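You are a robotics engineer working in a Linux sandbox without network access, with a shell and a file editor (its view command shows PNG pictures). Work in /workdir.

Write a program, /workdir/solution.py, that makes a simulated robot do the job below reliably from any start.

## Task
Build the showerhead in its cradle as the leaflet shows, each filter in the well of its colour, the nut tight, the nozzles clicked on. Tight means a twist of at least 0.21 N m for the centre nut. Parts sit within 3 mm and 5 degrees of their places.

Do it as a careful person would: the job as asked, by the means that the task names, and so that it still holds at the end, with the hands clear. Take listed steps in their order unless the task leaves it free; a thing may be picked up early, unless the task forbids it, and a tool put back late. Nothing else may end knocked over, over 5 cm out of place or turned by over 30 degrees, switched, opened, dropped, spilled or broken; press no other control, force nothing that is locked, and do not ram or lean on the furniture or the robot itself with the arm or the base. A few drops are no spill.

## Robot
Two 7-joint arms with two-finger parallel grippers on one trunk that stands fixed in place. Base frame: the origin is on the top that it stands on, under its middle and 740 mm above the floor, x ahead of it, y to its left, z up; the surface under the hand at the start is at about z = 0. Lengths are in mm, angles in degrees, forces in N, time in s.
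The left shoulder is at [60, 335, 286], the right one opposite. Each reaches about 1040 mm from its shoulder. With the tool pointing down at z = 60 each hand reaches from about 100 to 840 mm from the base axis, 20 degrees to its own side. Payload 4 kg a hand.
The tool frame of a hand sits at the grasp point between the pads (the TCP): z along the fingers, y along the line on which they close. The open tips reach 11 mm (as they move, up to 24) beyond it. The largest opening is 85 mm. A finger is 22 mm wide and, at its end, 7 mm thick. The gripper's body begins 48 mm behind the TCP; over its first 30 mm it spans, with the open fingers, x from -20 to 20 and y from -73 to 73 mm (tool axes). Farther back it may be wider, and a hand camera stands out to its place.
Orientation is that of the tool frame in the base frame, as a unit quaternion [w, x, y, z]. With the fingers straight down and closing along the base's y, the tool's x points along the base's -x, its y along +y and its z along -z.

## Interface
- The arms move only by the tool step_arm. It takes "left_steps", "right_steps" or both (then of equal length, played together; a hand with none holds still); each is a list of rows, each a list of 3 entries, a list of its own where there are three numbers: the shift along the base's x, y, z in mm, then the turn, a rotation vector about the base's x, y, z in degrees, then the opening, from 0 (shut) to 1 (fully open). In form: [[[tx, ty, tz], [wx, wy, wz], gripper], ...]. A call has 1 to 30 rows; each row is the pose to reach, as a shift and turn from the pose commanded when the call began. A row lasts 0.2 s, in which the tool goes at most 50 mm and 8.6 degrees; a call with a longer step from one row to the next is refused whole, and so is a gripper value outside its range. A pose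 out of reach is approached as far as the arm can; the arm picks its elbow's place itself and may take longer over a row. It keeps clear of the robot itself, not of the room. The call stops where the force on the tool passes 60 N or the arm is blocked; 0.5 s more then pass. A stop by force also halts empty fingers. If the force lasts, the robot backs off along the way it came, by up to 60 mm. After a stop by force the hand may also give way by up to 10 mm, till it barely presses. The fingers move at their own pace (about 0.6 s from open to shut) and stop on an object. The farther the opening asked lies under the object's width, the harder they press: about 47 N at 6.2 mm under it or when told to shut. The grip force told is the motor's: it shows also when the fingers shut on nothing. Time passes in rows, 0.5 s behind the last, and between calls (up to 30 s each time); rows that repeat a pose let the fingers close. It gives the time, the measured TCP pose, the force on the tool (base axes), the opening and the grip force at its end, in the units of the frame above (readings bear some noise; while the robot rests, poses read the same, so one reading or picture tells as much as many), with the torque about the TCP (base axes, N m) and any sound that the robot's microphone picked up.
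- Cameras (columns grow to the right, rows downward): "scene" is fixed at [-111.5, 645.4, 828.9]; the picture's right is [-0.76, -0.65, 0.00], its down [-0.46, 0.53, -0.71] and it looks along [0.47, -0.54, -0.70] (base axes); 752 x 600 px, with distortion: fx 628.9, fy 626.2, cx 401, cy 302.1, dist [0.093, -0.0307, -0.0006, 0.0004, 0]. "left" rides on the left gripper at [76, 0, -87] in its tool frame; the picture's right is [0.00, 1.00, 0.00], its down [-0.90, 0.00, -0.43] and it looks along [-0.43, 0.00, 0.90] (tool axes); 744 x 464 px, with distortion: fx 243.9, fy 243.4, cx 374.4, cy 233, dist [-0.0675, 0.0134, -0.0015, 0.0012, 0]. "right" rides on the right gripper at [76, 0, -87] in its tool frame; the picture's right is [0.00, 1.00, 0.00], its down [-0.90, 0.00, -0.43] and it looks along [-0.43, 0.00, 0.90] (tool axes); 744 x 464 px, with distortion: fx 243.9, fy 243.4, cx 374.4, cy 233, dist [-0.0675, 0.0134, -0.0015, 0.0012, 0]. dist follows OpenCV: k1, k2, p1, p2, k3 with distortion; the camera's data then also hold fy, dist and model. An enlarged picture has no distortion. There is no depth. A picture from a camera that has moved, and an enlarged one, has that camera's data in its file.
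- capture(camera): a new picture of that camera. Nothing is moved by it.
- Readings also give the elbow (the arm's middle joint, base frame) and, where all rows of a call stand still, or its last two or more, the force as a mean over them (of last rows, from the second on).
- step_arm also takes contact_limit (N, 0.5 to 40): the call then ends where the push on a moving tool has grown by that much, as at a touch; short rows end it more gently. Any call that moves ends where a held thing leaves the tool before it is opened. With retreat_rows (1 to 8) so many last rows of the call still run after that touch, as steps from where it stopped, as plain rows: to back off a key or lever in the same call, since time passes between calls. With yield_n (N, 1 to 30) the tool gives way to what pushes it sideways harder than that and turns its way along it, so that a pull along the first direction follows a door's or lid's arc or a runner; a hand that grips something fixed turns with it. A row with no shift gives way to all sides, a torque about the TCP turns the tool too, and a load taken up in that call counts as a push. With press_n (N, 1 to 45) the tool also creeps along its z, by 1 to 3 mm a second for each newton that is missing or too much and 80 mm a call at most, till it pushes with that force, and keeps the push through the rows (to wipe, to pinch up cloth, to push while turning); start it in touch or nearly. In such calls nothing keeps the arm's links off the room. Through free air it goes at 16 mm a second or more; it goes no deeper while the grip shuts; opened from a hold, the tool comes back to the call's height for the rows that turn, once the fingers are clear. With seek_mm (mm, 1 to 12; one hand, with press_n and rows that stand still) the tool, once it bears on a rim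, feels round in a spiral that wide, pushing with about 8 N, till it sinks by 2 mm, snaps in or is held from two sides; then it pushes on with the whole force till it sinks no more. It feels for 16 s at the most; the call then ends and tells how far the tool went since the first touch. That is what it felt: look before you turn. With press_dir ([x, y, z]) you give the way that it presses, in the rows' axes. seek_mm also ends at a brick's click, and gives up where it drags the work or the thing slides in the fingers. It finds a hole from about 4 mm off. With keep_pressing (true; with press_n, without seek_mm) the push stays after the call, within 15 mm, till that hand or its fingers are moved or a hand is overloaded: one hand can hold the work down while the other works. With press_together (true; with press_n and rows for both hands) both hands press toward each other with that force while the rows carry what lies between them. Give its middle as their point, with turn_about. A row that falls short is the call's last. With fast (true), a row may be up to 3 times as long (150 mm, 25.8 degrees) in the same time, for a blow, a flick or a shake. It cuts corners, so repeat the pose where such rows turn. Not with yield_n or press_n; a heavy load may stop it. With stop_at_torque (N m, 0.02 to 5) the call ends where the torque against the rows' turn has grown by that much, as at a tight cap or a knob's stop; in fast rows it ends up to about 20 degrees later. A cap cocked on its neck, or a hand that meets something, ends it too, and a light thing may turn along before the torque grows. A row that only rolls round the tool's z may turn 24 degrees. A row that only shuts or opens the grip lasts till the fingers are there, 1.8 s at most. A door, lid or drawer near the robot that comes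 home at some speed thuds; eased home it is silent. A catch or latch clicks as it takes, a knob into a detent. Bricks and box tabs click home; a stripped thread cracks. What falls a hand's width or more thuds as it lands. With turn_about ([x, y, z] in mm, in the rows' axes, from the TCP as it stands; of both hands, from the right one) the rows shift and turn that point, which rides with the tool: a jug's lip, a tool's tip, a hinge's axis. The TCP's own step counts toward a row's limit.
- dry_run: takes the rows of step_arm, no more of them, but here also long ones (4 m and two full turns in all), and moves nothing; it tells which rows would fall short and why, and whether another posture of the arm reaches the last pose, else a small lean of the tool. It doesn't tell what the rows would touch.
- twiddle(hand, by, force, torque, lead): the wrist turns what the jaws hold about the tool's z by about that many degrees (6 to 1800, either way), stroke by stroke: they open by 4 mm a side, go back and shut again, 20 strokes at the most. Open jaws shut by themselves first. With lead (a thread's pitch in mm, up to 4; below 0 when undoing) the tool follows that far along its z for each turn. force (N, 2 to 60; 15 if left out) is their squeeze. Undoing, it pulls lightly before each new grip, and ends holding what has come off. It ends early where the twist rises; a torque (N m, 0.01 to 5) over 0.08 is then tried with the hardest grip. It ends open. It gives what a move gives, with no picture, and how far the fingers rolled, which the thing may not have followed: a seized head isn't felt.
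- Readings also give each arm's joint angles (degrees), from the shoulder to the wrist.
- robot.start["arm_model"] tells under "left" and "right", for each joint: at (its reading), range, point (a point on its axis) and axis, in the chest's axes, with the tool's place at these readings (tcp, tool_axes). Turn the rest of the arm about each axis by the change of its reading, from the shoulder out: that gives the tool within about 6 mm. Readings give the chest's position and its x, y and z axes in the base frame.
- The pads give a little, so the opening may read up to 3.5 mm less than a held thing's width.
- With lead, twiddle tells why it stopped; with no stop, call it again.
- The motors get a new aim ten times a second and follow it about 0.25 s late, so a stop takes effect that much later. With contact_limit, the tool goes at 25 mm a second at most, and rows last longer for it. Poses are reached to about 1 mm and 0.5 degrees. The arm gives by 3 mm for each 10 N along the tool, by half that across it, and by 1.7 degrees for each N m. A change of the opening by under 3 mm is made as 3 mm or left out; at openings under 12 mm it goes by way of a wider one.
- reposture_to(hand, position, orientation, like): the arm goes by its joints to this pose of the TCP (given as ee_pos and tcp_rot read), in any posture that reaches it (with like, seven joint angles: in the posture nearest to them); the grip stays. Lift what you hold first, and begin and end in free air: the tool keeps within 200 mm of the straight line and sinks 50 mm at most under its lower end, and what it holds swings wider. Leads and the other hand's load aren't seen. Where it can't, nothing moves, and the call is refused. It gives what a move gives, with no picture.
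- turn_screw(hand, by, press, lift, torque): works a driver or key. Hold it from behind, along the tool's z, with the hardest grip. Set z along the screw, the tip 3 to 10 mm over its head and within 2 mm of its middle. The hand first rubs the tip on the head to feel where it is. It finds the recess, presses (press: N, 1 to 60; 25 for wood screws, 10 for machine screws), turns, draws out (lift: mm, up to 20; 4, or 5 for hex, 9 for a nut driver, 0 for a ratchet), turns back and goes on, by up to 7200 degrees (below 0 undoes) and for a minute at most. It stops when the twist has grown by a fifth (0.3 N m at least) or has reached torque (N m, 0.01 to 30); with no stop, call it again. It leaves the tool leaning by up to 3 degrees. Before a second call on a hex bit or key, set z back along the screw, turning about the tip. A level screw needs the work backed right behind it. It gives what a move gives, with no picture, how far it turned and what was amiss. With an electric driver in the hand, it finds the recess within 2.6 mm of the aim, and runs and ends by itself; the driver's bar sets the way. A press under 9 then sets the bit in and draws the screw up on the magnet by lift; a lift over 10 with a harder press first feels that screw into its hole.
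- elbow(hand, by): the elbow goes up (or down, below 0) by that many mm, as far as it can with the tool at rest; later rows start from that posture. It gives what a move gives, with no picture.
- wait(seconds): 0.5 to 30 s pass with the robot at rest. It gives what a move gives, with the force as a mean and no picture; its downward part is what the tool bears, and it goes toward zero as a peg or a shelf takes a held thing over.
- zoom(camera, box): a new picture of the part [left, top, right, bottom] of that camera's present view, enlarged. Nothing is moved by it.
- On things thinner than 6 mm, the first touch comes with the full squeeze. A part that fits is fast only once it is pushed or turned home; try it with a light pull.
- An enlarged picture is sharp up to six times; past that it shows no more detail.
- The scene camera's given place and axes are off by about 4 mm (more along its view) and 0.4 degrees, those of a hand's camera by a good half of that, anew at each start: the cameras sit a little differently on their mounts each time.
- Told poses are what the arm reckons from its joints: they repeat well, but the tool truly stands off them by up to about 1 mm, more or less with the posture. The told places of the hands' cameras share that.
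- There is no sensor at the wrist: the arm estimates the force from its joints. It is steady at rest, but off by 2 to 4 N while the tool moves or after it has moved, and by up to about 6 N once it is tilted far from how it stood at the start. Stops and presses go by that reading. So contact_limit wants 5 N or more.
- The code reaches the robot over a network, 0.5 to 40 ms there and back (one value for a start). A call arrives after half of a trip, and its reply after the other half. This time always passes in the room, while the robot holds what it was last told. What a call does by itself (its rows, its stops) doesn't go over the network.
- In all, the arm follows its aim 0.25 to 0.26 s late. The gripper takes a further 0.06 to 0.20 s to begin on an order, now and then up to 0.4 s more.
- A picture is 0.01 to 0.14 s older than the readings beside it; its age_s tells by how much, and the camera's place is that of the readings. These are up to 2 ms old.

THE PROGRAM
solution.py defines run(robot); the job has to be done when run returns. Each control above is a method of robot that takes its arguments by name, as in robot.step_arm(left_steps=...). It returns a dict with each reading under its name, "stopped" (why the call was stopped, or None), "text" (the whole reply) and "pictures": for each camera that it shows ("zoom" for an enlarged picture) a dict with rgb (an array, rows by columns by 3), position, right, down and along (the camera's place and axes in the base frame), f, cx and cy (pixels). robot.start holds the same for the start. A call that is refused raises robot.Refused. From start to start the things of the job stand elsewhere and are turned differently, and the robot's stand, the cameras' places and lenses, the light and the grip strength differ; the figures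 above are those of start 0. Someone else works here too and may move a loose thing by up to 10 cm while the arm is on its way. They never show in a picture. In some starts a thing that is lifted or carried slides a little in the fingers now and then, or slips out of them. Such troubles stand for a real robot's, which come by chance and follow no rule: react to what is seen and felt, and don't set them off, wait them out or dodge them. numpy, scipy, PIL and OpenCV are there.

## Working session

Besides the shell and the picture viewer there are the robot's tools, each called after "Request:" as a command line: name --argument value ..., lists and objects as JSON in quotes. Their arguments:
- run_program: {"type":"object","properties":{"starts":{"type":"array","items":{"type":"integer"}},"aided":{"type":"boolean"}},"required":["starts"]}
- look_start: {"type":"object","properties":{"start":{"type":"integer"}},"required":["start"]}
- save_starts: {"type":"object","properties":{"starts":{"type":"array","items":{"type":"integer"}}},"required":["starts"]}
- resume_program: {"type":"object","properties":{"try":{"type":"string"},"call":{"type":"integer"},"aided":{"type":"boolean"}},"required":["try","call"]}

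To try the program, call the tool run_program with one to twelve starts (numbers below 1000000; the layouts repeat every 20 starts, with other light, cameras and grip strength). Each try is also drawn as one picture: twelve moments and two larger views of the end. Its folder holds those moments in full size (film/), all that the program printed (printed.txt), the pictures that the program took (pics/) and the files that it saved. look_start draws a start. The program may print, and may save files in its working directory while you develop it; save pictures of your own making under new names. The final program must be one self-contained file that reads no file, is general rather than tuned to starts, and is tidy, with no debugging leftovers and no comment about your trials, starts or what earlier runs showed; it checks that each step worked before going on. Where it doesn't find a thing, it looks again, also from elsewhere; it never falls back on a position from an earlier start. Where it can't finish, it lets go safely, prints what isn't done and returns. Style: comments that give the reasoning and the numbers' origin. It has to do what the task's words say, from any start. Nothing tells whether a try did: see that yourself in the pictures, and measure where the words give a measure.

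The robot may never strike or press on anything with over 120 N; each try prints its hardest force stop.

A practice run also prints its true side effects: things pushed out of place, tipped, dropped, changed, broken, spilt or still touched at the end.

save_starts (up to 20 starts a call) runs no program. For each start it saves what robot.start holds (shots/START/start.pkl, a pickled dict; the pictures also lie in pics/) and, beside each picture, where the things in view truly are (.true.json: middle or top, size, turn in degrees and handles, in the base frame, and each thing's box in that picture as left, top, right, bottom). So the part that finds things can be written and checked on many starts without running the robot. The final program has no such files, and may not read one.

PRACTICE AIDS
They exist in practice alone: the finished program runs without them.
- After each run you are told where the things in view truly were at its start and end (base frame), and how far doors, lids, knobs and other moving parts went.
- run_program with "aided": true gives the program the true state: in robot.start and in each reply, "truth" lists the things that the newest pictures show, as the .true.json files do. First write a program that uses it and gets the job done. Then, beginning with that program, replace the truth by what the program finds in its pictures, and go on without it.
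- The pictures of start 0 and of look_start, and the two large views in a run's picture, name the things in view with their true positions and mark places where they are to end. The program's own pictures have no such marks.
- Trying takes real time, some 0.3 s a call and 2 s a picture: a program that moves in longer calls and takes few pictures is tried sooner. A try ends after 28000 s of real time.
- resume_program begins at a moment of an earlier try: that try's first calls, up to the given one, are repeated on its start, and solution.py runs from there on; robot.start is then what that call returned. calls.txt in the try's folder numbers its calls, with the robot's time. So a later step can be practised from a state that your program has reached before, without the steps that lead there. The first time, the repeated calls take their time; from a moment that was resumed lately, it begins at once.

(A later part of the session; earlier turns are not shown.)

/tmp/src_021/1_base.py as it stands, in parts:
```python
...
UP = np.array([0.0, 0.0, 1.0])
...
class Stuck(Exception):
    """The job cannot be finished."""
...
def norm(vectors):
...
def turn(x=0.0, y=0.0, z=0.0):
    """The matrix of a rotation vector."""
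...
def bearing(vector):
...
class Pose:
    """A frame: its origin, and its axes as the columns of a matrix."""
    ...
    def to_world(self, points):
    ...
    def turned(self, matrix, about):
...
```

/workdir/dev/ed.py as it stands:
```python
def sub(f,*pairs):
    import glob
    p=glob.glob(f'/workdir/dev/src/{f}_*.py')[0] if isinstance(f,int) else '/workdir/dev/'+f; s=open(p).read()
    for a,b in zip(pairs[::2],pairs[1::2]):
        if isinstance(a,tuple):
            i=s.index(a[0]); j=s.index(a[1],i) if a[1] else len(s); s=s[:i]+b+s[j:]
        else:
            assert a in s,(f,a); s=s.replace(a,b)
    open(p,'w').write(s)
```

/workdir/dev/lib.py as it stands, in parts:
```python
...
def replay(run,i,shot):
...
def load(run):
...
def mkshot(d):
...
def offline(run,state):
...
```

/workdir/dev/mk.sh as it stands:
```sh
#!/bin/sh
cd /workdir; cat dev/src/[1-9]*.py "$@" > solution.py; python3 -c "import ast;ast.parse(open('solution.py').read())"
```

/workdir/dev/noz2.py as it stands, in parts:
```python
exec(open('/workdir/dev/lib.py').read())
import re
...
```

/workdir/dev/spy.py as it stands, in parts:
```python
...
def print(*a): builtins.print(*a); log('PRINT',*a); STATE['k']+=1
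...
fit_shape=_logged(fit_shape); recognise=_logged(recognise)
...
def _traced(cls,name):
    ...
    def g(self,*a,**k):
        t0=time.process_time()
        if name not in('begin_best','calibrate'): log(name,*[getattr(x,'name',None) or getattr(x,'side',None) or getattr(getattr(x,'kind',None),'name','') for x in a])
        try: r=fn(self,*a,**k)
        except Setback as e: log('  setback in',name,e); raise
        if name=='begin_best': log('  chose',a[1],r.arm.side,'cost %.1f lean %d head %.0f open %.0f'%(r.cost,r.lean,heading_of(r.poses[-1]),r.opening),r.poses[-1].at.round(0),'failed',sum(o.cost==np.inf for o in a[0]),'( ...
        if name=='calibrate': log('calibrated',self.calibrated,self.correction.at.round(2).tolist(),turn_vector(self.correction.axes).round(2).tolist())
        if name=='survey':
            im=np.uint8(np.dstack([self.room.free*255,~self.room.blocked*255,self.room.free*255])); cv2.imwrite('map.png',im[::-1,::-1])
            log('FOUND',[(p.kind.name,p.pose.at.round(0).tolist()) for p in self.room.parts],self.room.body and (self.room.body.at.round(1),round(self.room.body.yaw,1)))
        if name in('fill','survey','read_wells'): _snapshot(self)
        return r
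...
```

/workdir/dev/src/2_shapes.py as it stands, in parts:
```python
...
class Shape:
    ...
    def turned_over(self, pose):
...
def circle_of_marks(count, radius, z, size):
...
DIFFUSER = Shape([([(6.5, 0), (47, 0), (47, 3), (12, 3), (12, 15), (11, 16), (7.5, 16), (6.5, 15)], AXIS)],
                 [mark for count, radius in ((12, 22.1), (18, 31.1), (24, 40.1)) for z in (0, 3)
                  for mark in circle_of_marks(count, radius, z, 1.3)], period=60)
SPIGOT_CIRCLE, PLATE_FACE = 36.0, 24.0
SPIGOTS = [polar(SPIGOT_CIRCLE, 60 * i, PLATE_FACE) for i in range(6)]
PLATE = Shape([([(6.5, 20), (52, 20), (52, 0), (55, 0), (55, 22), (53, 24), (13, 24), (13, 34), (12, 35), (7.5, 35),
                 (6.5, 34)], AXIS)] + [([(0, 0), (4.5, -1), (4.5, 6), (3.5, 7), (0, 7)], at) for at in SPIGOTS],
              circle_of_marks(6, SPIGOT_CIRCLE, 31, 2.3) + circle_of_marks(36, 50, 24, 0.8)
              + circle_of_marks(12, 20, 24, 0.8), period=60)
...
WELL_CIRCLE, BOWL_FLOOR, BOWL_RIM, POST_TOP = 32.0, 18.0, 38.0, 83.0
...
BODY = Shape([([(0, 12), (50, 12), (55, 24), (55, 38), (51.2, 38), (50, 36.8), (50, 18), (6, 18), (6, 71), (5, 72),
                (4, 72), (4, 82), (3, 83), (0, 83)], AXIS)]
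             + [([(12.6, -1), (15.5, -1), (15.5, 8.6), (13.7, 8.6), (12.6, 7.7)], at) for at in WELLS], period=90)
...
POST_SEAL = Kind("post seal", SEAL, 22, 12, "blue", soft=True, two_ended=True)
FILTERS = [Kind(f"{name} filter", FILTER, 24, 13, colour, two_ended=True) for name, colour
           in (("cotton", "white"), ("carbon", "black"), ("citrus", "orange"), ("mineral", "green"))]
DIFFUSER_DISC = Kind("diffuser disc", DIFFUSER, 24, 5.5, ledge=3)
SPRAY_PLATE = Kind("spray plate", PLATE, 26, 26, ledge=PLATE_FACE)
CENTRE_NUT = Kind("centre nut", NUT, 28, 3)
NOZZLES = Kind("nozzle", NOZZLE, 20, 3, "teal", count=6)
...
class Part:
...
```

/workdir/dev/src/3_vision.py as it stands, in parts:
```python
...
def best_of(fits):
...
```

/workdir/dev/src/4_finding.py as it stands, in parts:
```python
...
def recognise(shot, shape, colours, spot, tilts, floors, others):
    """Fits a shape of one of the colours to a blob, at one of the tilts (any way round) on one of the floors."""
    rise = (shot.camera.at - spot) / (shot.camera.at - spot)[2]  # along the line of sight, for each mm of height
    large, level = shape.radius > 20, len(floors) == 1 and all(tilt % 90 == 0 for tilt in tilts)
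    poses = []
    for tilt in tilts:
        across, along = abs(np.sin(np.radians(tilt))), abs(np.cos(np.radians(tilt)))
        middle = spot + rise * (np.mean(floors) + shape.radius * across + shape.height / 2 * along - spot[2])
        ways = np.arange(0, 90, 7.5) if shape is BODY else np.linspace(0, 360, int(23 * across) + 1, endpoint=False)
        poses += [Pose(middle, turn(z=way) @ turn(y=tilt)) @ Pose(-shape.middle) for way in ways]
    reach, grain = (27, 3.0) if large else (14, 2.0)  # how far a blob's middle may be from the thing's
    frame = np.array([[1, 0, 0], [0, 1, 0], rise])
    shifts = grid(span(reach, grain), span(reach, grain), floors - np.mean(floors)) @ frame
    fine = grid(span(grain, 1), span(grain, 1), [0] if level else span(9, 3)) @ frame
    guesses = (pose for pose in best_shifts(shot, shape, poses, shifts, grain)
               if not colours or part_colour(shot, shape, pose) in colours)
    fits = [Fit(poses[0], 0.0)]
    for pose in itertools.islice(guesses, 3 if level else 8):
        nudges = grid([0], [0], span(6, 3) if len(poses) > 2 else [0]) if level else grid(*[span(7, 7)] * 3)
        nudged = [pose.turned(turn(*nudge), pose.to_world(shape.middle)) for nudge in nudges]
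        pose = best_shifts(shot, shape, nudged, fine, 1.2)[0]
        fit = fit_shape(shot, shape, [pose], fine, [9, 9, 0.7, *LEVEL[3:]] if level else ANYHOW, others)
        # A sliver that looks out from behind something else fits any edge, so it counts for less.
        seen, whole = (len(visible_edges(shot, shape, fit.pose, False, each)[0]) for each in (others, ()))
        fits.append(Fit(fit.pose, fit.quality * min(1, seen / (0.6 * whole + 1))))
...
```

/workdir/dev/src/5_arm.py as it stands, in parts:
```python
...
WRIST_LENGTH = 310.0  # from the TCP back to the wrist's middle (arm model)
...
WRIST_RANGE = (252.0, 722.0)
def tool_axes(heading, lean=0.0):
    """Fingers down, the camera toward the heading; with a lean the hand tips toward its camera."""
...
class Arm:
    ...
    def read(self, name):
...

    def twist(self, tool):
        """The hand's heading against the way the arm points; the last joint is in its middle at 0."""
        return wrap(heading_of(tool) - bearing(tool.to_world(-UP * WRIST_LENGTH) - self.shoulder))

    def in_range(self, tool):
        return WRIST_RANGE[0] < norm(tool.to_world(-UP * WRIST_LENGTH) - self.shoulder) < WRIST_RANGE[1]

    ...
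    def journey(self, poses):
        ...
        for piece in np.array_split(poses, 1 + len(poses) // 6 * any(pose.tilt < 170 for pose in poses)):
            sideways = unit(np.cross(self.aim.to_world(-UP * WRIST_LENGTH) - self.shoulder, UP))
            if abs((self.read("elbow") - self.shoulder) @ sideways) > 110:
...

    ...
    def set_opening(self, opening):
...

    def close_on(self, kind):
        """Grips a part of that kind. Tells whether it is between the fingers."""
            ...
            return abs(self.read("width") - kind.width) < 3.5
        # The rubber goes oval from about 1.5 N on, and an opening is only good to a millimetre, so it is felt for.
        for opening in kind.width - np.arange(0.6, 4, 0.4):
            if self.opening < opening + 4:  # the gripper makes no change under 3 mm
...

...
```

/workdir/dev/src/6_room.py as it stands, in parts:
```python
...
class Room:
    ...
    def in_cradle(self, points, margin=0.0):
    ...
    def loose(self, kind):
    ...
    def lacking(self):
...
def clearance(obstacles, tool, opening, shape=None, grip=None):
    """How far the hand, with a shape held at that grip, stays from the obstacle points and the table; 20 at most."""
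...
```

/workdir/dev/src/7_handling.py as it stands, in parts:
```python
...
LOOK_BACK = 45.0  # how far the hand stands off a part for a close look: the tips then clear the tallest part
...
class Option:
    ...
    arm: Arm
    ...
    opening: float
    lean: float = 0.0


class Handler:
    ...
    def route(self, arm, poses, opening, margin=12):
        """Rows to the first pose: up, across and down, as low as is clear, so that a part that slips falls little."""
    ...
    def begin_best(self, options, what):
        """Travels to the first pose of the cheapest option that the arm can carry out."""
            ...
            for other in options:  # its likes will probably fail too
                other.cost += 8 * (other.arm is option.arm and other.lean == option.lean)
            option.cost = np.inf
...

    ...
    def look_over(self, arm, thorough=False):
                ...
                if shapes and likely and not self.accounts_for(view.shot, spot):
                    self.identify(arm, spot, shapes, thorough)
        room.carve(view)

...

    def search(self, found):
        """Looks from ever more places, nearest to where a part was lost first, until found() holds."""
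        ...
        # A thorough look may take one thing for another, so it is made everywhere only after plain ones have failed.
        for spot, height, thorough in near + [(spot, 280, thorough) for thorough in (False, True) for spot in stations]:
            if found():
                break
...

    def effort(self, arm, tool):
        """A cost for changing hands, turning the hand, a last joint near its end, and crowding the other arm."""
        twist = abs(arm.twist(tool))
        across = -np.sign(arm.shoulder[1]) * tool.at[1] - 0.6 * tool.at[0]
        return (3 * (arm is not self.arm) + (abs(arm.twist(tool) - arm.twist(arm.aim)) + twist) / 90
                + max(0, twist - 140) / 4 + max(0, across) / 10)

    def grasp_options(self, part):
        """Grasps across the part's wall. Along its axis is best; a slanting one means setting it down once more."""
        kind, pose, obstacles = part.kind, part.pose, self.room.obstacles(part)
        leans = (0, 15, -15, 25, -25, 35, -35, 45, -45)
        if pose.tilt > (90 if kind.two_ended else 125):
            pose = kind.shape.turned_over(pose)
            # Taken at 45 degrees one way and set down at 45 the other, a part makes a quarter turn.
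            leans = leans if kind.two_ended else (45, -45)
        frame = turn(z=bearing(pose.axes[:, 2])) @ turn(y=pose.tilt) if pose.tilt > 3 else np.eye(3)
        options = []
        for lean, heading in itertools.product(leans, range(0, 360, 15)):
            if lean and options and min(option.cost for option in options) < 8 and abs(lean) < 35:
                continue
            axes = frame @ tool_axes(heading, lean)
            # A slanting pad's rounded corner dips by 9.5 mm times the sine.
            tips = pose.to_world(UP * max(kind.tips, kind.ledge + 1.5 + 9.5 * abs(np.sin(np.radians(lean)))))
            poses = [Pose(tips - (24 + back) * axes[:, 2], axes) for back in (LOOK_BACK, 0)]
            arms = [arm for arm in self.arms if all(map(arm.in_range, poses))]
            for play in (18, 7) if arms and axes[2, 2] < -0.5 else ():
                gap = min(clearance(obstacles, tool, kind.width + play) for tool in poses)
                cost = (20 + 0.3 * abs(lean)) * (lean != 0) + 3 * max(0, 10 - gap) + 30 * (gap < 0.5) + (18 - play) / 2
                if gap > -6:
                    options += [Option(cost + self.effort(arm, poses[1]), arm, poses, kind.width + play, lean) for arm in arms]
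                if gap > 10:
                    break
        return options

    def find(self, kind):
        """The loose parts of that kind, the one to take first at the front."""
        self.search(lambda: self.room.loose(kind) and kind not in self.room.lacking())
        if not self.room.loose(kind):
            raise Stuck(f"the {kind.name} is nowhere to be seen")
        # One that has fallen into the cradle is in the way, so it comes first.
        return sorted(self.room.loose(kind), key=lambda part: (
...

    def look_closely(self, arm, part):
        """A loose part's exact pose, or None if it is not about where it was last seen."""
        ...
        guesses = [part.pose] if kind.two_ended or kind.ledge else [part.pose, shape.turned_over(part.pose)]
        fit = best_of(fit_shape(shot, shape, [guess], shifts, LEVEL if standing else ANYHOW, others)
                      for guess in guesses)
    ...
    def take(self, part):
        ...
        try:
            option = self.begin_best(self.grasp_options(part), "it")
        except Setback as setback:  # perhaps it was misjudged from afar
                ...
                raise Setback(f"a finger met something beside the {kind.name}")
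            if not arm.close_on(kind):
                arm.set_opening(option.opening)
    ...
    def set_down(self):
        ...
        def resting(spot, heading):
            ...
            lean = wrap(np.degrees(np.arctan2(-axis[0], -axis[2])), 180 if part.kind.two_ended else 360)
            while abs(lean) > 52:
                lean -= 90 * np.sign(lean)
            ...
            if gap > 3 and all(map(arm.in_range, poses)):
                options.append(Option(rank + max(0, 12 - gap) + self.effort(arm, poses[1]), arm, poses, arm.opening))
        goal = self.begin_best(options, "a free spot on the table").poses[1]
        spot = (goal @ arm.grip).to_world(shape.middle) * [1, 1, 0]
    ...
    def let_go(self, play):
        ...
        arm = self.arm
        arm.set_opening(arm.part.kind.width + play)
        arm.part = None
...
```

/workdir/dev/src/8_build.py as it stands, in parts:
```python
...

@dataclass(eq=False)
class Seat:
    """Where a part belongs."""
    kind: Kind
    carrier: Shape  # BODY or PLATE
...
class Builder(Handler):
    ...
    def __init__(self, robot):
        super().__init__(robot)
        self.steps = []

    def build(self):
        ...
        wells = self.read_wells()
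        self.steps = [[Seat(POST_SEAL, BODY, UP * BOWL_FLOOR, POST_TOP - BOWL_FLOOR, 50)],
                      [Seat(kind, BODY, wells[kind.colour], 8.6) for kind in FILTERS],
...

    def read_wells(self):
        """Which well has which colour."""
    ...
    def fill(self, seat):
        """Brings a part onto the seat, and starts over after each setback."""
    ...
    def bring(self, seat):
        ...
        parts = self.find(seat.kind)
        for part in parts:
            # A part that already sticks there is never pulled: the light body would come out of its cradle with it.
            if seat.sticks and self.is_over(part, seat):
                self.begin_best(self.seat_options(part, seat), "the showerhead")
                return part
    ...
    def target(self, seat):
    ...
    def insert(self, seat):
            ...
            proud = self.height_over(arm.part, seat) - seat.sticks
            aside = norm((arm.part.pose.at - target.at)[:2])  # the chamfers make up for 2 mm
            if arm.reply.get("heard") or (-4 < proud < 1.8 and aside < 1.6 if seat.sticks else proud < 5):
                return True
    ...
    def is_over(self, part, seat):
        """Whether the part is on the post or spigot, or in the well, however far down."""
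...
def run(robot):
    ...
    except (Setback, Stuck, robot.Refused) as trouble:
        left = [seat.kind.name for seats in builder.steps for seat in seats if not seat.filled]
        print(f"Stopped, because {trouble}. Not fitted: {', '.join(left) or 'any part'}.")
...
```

View /tmp/m.png

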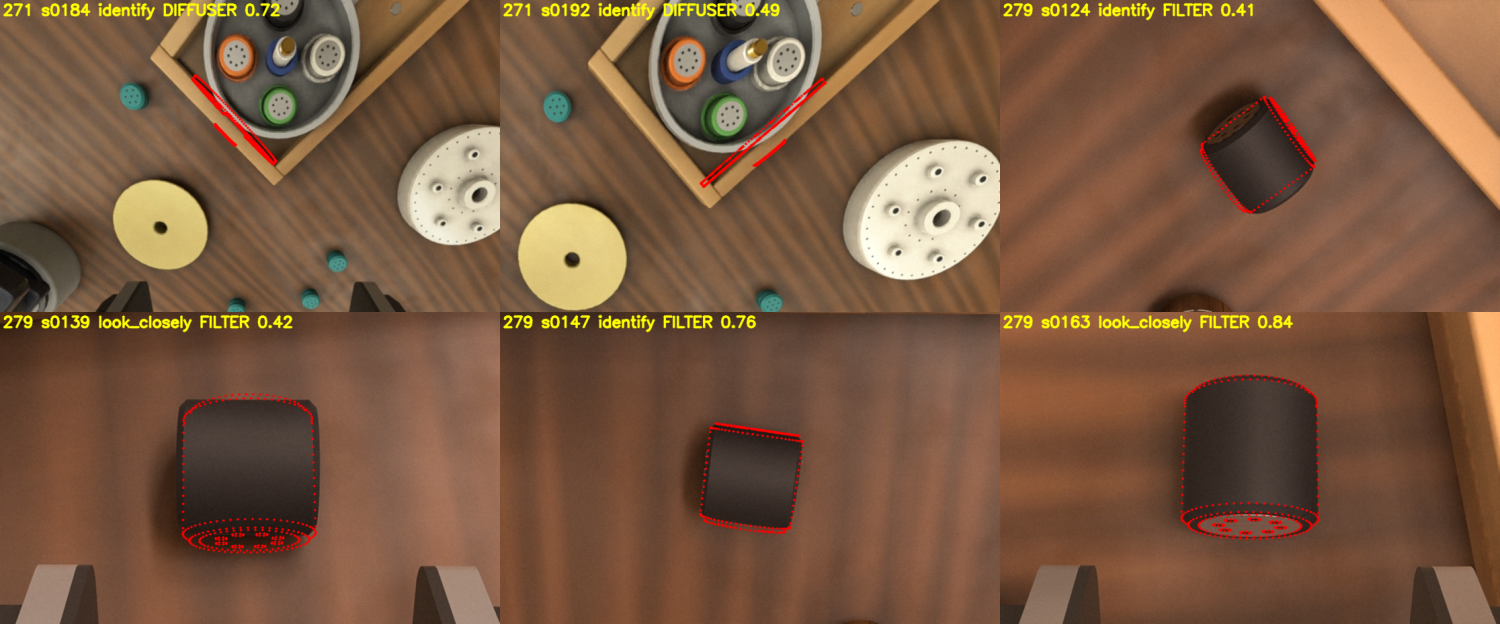

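```bash
cd /workdir; python3 - <<'E'
import pickle
s=pickle.load(open('/workdir/runs/025_start264/start.pkl','rb')); print(s['arm_model']['left']['range'])
E
for s in 260 264 277 279; do echo $s; grep -h "dry_run" runs/025_start$s/trace.txt | grep -o "(row [0-9]*: [^;]*;" | sed -E 's/\(row [0-9]+: //' | sort | uniq -c | sort -rn | head -5 | cut -c1-150; done; grep -h INJECT runs/025*/log.txt | cut -d' ' -f4- | tr '\n' ';'
```

```text
[[-175.0, 175.0], [-126.0, 126.0], [-175.0, 175.0], [2.0, 145.0], [-175.0, 175.0], [-117.0, 117.0], [-175.0, 175.0]]
260
      9 the arm would meet the other arm;
      2 the arm would meet the robot's body;
      2 joint 4, 7 at its end (1 is at the shoulder);
      2 joint 4 at its end (1 is at the shoulder);
264
277
279
      9 joint 6, 7 at its end (1 is at the shoulder);
      5 the arm would meet the robot's body;
      2 joint 4 at its end (1 is at the shoulder);
cotton filter row 7 of 8 [343. -23.  51.];mineral filter row 13 of 15 [298. -22.  64.];nozzle row 5 of 11 [313. -92.  80.];nozzle row 2 of 11 [ 207. -257.   55.];diffuser disc row 4 of 12 [277. 340.  68.];nozzle row 6 of 14 [316. -90.  78.];diffuser disc row 5 of 13 [335. 358.  73.];citrus filter row 2 of 11 [303. 253.  50.];centre nut row 7 of 10 [272.  54.  83.];nozzle row 8 of 8 [269. -32. 123.];carbon filter row 5 of 12 [299. 204.  61.];mineral filter row 2 of 11 [63. 75. 76.];spray plate row 1 of 15 [ 426. -185.   46.];post seal row 1 of 8 [239. 161.  46.];diffuser disc row 9 of 12 [265. -43. 106.];cotton filter row 2 of 13 [303. 134.  64.];nozzle row 8 of 13 [407. 192. 104.];carbon filter row 3 of 14 [247.   6.  52.];mineral filter row 6 of 22 [305. 108.  65.];spray plate row 10 of 11 [ 229. -129.  101.];nozzle row 7 of 15 [ 250. -191.   82.];carbon filter row 3 of 18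 [460.  -1.  50.];mineral filter row 1 of 12 [250.  63.  46.];nozzle row 4 of 8 [ 269. -115.   85.];
```

```bash
cd /workdir; cat > /tmp/ed2.py <<'E'
exec(open('/workdir/dev/ed.py').read())
sub(2,""" for z in (0, 3)
                  for mark in circle_of_marks(count, radius, z, 1.3)]""","""
                  for mark in circle_of_marks(count, radius, 3, 1.3)]""")
sub(4,"""    for tilt in tilts:
        across, along""","""    for tilt in tilts:
        if large and 45 < tilt < 135:  # a disc does not stay on edge, and so seen it would fit any straight line
            continue
        across, along""","3 if level else 8","3 if level and 0 in tilts else 10")
sub(5,("    def close_on(self, kind):","        # The rubber"),'''    def close_on(self, width, soft):
        """Grips a part of that width. Tells whether it is between the fingers."""
        if not soft:
            self.set_opening(0)
            return abs(self.read("width") - width) < 3.5
''',"kind.width - np.arange(0.6","width - np.arange(0.6",
"""    def twist(self, tool):""",'''    def stretch(self, tool):
        """The way from the shoulder to the wrist."""
        return tool.to_world(-UP * WRIST_LENGTH) - self.shoulder

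    def twist(self, tool):''',
"bearing(tool.to_world(-UP * WRIST_LENGTH) - self.shoulder)","bearing(self.stretch(tool))",
"norm(tool.to_world(-UP * WRIST_LENGTH) - self.shoulder)","norm(self.stretch(tool))",
"self.aim.to_world(-UP * WRIST_LENGTH) - self.shoulder","self.stretch(self.aim)")
sub(7,"""    lean: float = 0.0

""",'''    pinch: Pinch = None


def pinches(kind, upside_down):
    """The ways to hold a part, the best first. After any but the straight one it has to be set down once more."""
    shape, ways = kind.shape, []
    # Taken at 45 degrees one way and set down at 45 the other, a part makes a quarter turn.
    leans = (45, -45) if upside_down and not kind.two_ended else (0, 15, -15, 25, -25, 35, -35, 45, -45)
    ends = [Pose(), shape.turned_over(Pose())]
    for lean, end in itertools.product(leans, ends if kind.two_ended else [ends[upside_down]]):
        height = max(kind.tips, kind.ledge + 1.5 + PAD_CORNER * abs(np.sin(np.radians(lean))))
        ways.append(Pinch(20 + 0.3 * abs(lean) if lean else 0, end @ Pose(UP * height, tool_axes(0, lean)), kind.width))
    if not kind.ledge:  # any hold, across the wall or the ends, will do to get a small part out of a corner
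        holds = [(lean, 0) for lean in range(0, 360, 30)] + [(90, 90), (90, -90)]
        for aside, (lean, roll) in itertools.product((0, 6, -6), holds):
            tips = Pose(shape.middle, tool_axes(0, lean) @ turn(z=roll)) @ Pose([aside, 0, 5])
            ways.append(Pinch(ANY_HOLD + abs(aside), tips, shape.height if roll else kind.width))
    return ways

''',"""

@dataclass
class Option:""",'''PAD_CORNER = 9.5  # a slanting pad's rounded corner dips by this much times the sine
ANY_HOLD = 60.0  # the cost of a pinch that only serves to move a part elsewhere


@dataclass(eq=False)
class Pinch:
    """A way to hold a part, to be turned about the part's axis at will."""
    cost: float
    tips: Pose  # the finger tips' place and the tool's axes, in the part's frame
    width: float


@dataclass
class Option:''',
("    def effort(self","    def look_closely"),'''    def effort(self, arm, tool):
        """A cost for changing hands, turning the hand, an elbow or last joint near its end, and crowding the other arm."""
        twist, stretch = abs(arm.twist(tool)), arm.stretch(tool)
        across = max(-np.sign(arm.shoulder[1]) * y - 0.6 * x for x, y, _ in (tool.at, arm.shoulder + stretch))
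        return (3 * (arm is not self.arm) + (abs(arm.twist(tool) - arm.twist(arm.aim)) + twist) / 90
                + max(0, abs(norm(stretch) - np.mean(WRIST_RANGE)) - 140) / 15
                + max(0, twist - 140) / 4 + max(0, across) / 10)

    def grasp_options(self, part, pose, limit=np.inf):
        """Ways to take the part where it has that pose, by pinches that cost less than the limit."""
        obstacles, options = self.room.obstacles(part), []
        floor = pose.to_world(part.kind.shape.points)[:, 2].min()
        frame = turn(z=bearing(pose.axes[:, 2])) @ turn(y=pose.tilt) if pose.tilt > 3 else np.eye(3)
        frames = [Pose(pose.at, frame @ turn(z=angle)) for angle in range(0, 360, 15)]
        for pinch in pinches(part.kind, bool(pose.tilt > 125)):
            if pinch.cost >= min([limit, *(option.cost + 45 for option in options)]):
                break
            for tips in (each @ pinch.tips for each in frames):
                poses = [tips @ Pose(-UP * (24 + back)) for back in (LOOK_BACK, 0)]
                arms = [arm for arm in self.arms if tips.tilt > 125 and all(map(arm.in_range, poses))]
                for play in (18, 7):
                    opening = pinch.width + play
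                    if not arms or tips.at[2] - abs(tips.axes[2, :2]) @ [PAD_CORNER, opening / 2 + 7] < floor:
                        continue
                    gap = min(clearance(obstacles, tool, opening) for tool in poses)
                    cost = pinch.cost + 3 * max(0, 10 - gap) + 30 * (gap < 0.5) + (18 - play) / 2 + (180 - tips.tilt) / 10
                    options += [Option(cost + self.effort(arm, poses[1]), arm, poses, opening, pinch)
                                for arm in arms if gap > -6]
                    if gap > 10:
                        break
        return options

    def find(self, kind):
        """The loose parts of that kind, the one to take first at the front."""
        self.search(lambda: kind not in self.room.lacking(), everywhere=not self.room.loose(kind))
        if not self.room.loose(kind):
            raise Stuck(f"the {kind.name} is nowhere to be seen")
        # One that has fallen into the cradle is in the way, so it comes first.
        return sorted(self.room.loose(kind), key=lambda part: (
            part.setbacks // 6, not self.room.in_cradle(part.middle), norm(part.middle - self.arm.aim.at)))

''',
"other.lean == option.lean","other.pinch is option.pinch",
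"self.grasp_options(part), \"it\"","self.grasp_options(part, part.pose), \"it\"",
"arm.close_on(kind)","arm.close_on(option.pinch.width, kind.soft)",
"arm.set_opening(arm.part.kind.width + play)","arm.set_opening(arm.read(\"width\") + play)",
"def search(self, found):","def search(self, found, everywhere=True):",
"""        for spot, height, thorough in near + [(spot, 280, thorough) for thorough in (False, True) for spot in stations]:
""","""        far = [(spot, 280, thorough) for thorough in (False, True) for spot in stations if everywhere]
        for spot, height, thorough in near + far:
""",
"""        fit = best_of(fit_shape(shot, shape, [guess], shifts""","""        if kind.two_ended and part.pose.tilt > 45:  # as long as it is wide, from above it may seem to lie either way
            guesses.append(part.pose.turned(turn(z=90), part.middle))
        fit = best_of(fit_shape(shot, shape, [guess], shifts""",
"""            while abs(lean) > 52:""","""            lean *= abs(axis[1]) < 0.7  # held by its ends, it can only be laid down
            while abs(lean) > 52:""",
"""                options.append(Option(rank + max(0, 12 - gap) + self.effort(arm, poses[1]), arm, poses, arm.opening))
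""","""                cost, left = rank + max(0, 12 - gap) + self.effort(arm, poses[1]), poses[1] @ arm.grip
                if 45 < left.tilt < 135:  # it must point a way from which a hand can stand it up
                    cost += min([100, *(option.cost for option in self.grasp_options(part, left, ANY_HOLD))])
                options.append(Option(cost, arm, poses, arm.opening))
""")
sub(8,"""            aside = norm((arm.part.pose.at - target.at)[:2])  # the chamfers make up for 2 mm
""",""," and aside < 1.6","",
("        self.steps = [[Seat","    def read_wells"),'''        self.seats = [Seat(POST_SEAL, BODY, UP * BOWL_FLOOR, POST_TOP - BOWL_FLOOR, 50),
                      *(Seat(kind, BODY, wells[kind.colour], 8.6) for kind in FILTERS),
                      Seat(DIFFUSER_DISC, BODY, UP * 42, POST_TOP - 42),
                      Seat(SPRAY_PLATE, BODY, UP * BOWL_RIM, POST_TOP - BOWL_RIM),
                      Seat(CENTRE_NUT, PLATE, UP * PLATE.height, 10, 7.5),
                      *(Seat(NOZZLES, PLATE, spigot, 7, 5.7) for spigot in SPIGOTS)]
        for seat in self.seats:
            self.fill(seat)

''',"self.steps = []","self.seats = []  # in the leaflet's order",
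"for seats in builder.steps for seat in seats if","for seat in builder.seats if",
("        for part in parts:\n            # A part","                self.begin_best(self.seat_options"),'''        for part, other in itertools.product(parts, self.seats):
            # A part that already sticks there is never pulled: the light body would come out of its cradle with it.
            if other.kind is seat.kind and other.sticks and not other.filled and self.is_over(part, other):
                seat.at, other.at = other.at, seat.at  # a nozzle may have fallen onto any free spigot
''')
sub('spy.py',"'cost %.1f lean %d head %.0f open %.0f'%(r.cost,r.lean,","'cost %.1f pinch %d tilt %d head %.0f open %.0f'%(r.cost,r.pinch.cost if r.pinch else 0,180-r.poses[-1].tilt,")
E
python3 /tmp/ed2.py; cat > /tmp/r.py <<'E'
exec(open('/workdir/dev/lib.py').read())
import os
run='025_start279'; shots,fits=load(run)
for i,f in enumerate(fits):
    if f[0] in('s0124','s0132','s0146','s0157') and 80<Pose(f[3],f[4]).tilt<100:
        t=time.time(); r=replay(run,i,mkshot(shots[f[0]])); print(f[0],round(f[5],2),'->',round(r.quality,2),r.pose.axes[:,2].round(2),round(time.time()-t,1))
for run,n,kind in(('025_start260',599,NOZZLES),('025_start261',301,NOZZLES),('025_start264',135,FILTERS[1]),('025_start277',422,NOZZLES)):
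    st=max(int(f[5:-4]) for f in os.listdir('/workdir/runs/'+run) if f.startswith('state') and int(f[5:-4])<n)
    b=offline(run,st); shots,fits=load(run); f=max((f for f in fits if int(f[0][1:])>=n and f[1]=='identify'),key=lambda f:f[5]); P=Pose(f[3],f[4])
    part=b.room.loose(kind)[0] if kind is not NOZZLES else Part(kind,P); part.pose=P
    t=time.time(); o=sorted(b.grasp_options(part,P),key=lambda o:o.cost); print(run,P.at.round(),P.axes[:,2].round(1),len(o),round(time.time()-t,2),[(round(x.cost),x.pinch.cost,x.arm.side[0],round(x.poses[1].tilt),x.opening,b.route(x.arm,x.poses,x.opening) is not None) for x in o[:5]])
p=b.room.loose(NOZZLES)[0]; t=time.time(); print(len(b.grasp_options(p,p.pose)),time.time()-t)
t=time.time(); b.grasp_options(part,Pose(P.at+[150,100,0],P.axes),ANY_HOLD); print(time.time()-t)
E
python3 /tmp/r.py
```

```text
s0124 0.41 -> 0.87 [ 0.99 -0.13  0.  ] 1.1
s0132 0.62 -> 0.78 [-0.99  0.13 -0.  ] 1.2
s0146 0.42 -> 0.84 [-0.99  0.13 -0.  ] 1.2
s0157 0.39 -> 0.84 [-0.99  0.14 -0.  ] 1.0
025_start260 [ 177. -105.   10.] [-0.8  0.6 -0. ] 62 0.56 [(64, 60.0, 'l', 180, 38, True), (64, 60.0, 'l', 180, np.float64(33.0), True), (66, 60.0, 'l', 165, np.float64(33.0), True), (66, 60.0, 'r', 180, np.float64(33.0), True), (66, 60.0, 'l', 180, np.float64(33.0), True)]
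025_start261 [336. -95.  10.] [-0.3  1.   0. ] 40 1.48 [(83, 66.0, 'l', 180, 38, True), (83, 66.0, 'l', 180, 27, True), (87, 66.0, 'r', 180, 38, True), (87, 66.0, 'r', 180, 27, True), (89, 66.0, 'r', 180, 38, True)]
025_start264 [428. 334.  12.] [ 0.9 -0.5 -0. ] 74 0.54 [(65, 60.0, 'l', 180, np.float64(42.0), True), (66, 60.0, 'l', 165, np.float64(42.0), True), (67, 60.0, 'l', 165, np.float64(42.0), True), (69, 60.0, 'l', 150, np.float64(42.0), True), (69, 60.0, 'l', 150, np.float64(42.0), True)]
025_start277 [ 218. -232.   10.] [ 0.7  0.7 -0. ] 84 1.11 [(76, 66.0, 'l', 180, np.float64(33.0), True), (80, 66.0, 'l', 165, np.float64(33.0), True), (82, 66.0, 'l', 180, np.float64(33.0), True), (82, 60.0, 'l', 180, np.float64(33.0), True), (85, 66.0, 'l', 165, np.float64(33.0), True)]
340 2.5273821353912354
0.10604238510131836
```

```bash
cd /workdir; sed -i 's/option.cost + 45 for option/option.cost + 28 for option/' dev/src/7_handling.py; dev/mk.sh dev/spy.py dev/drops.py; python3 dev/undefined.py | grep -v "^unused" | grep -vi long | head -5
```

```text
(no output)
```

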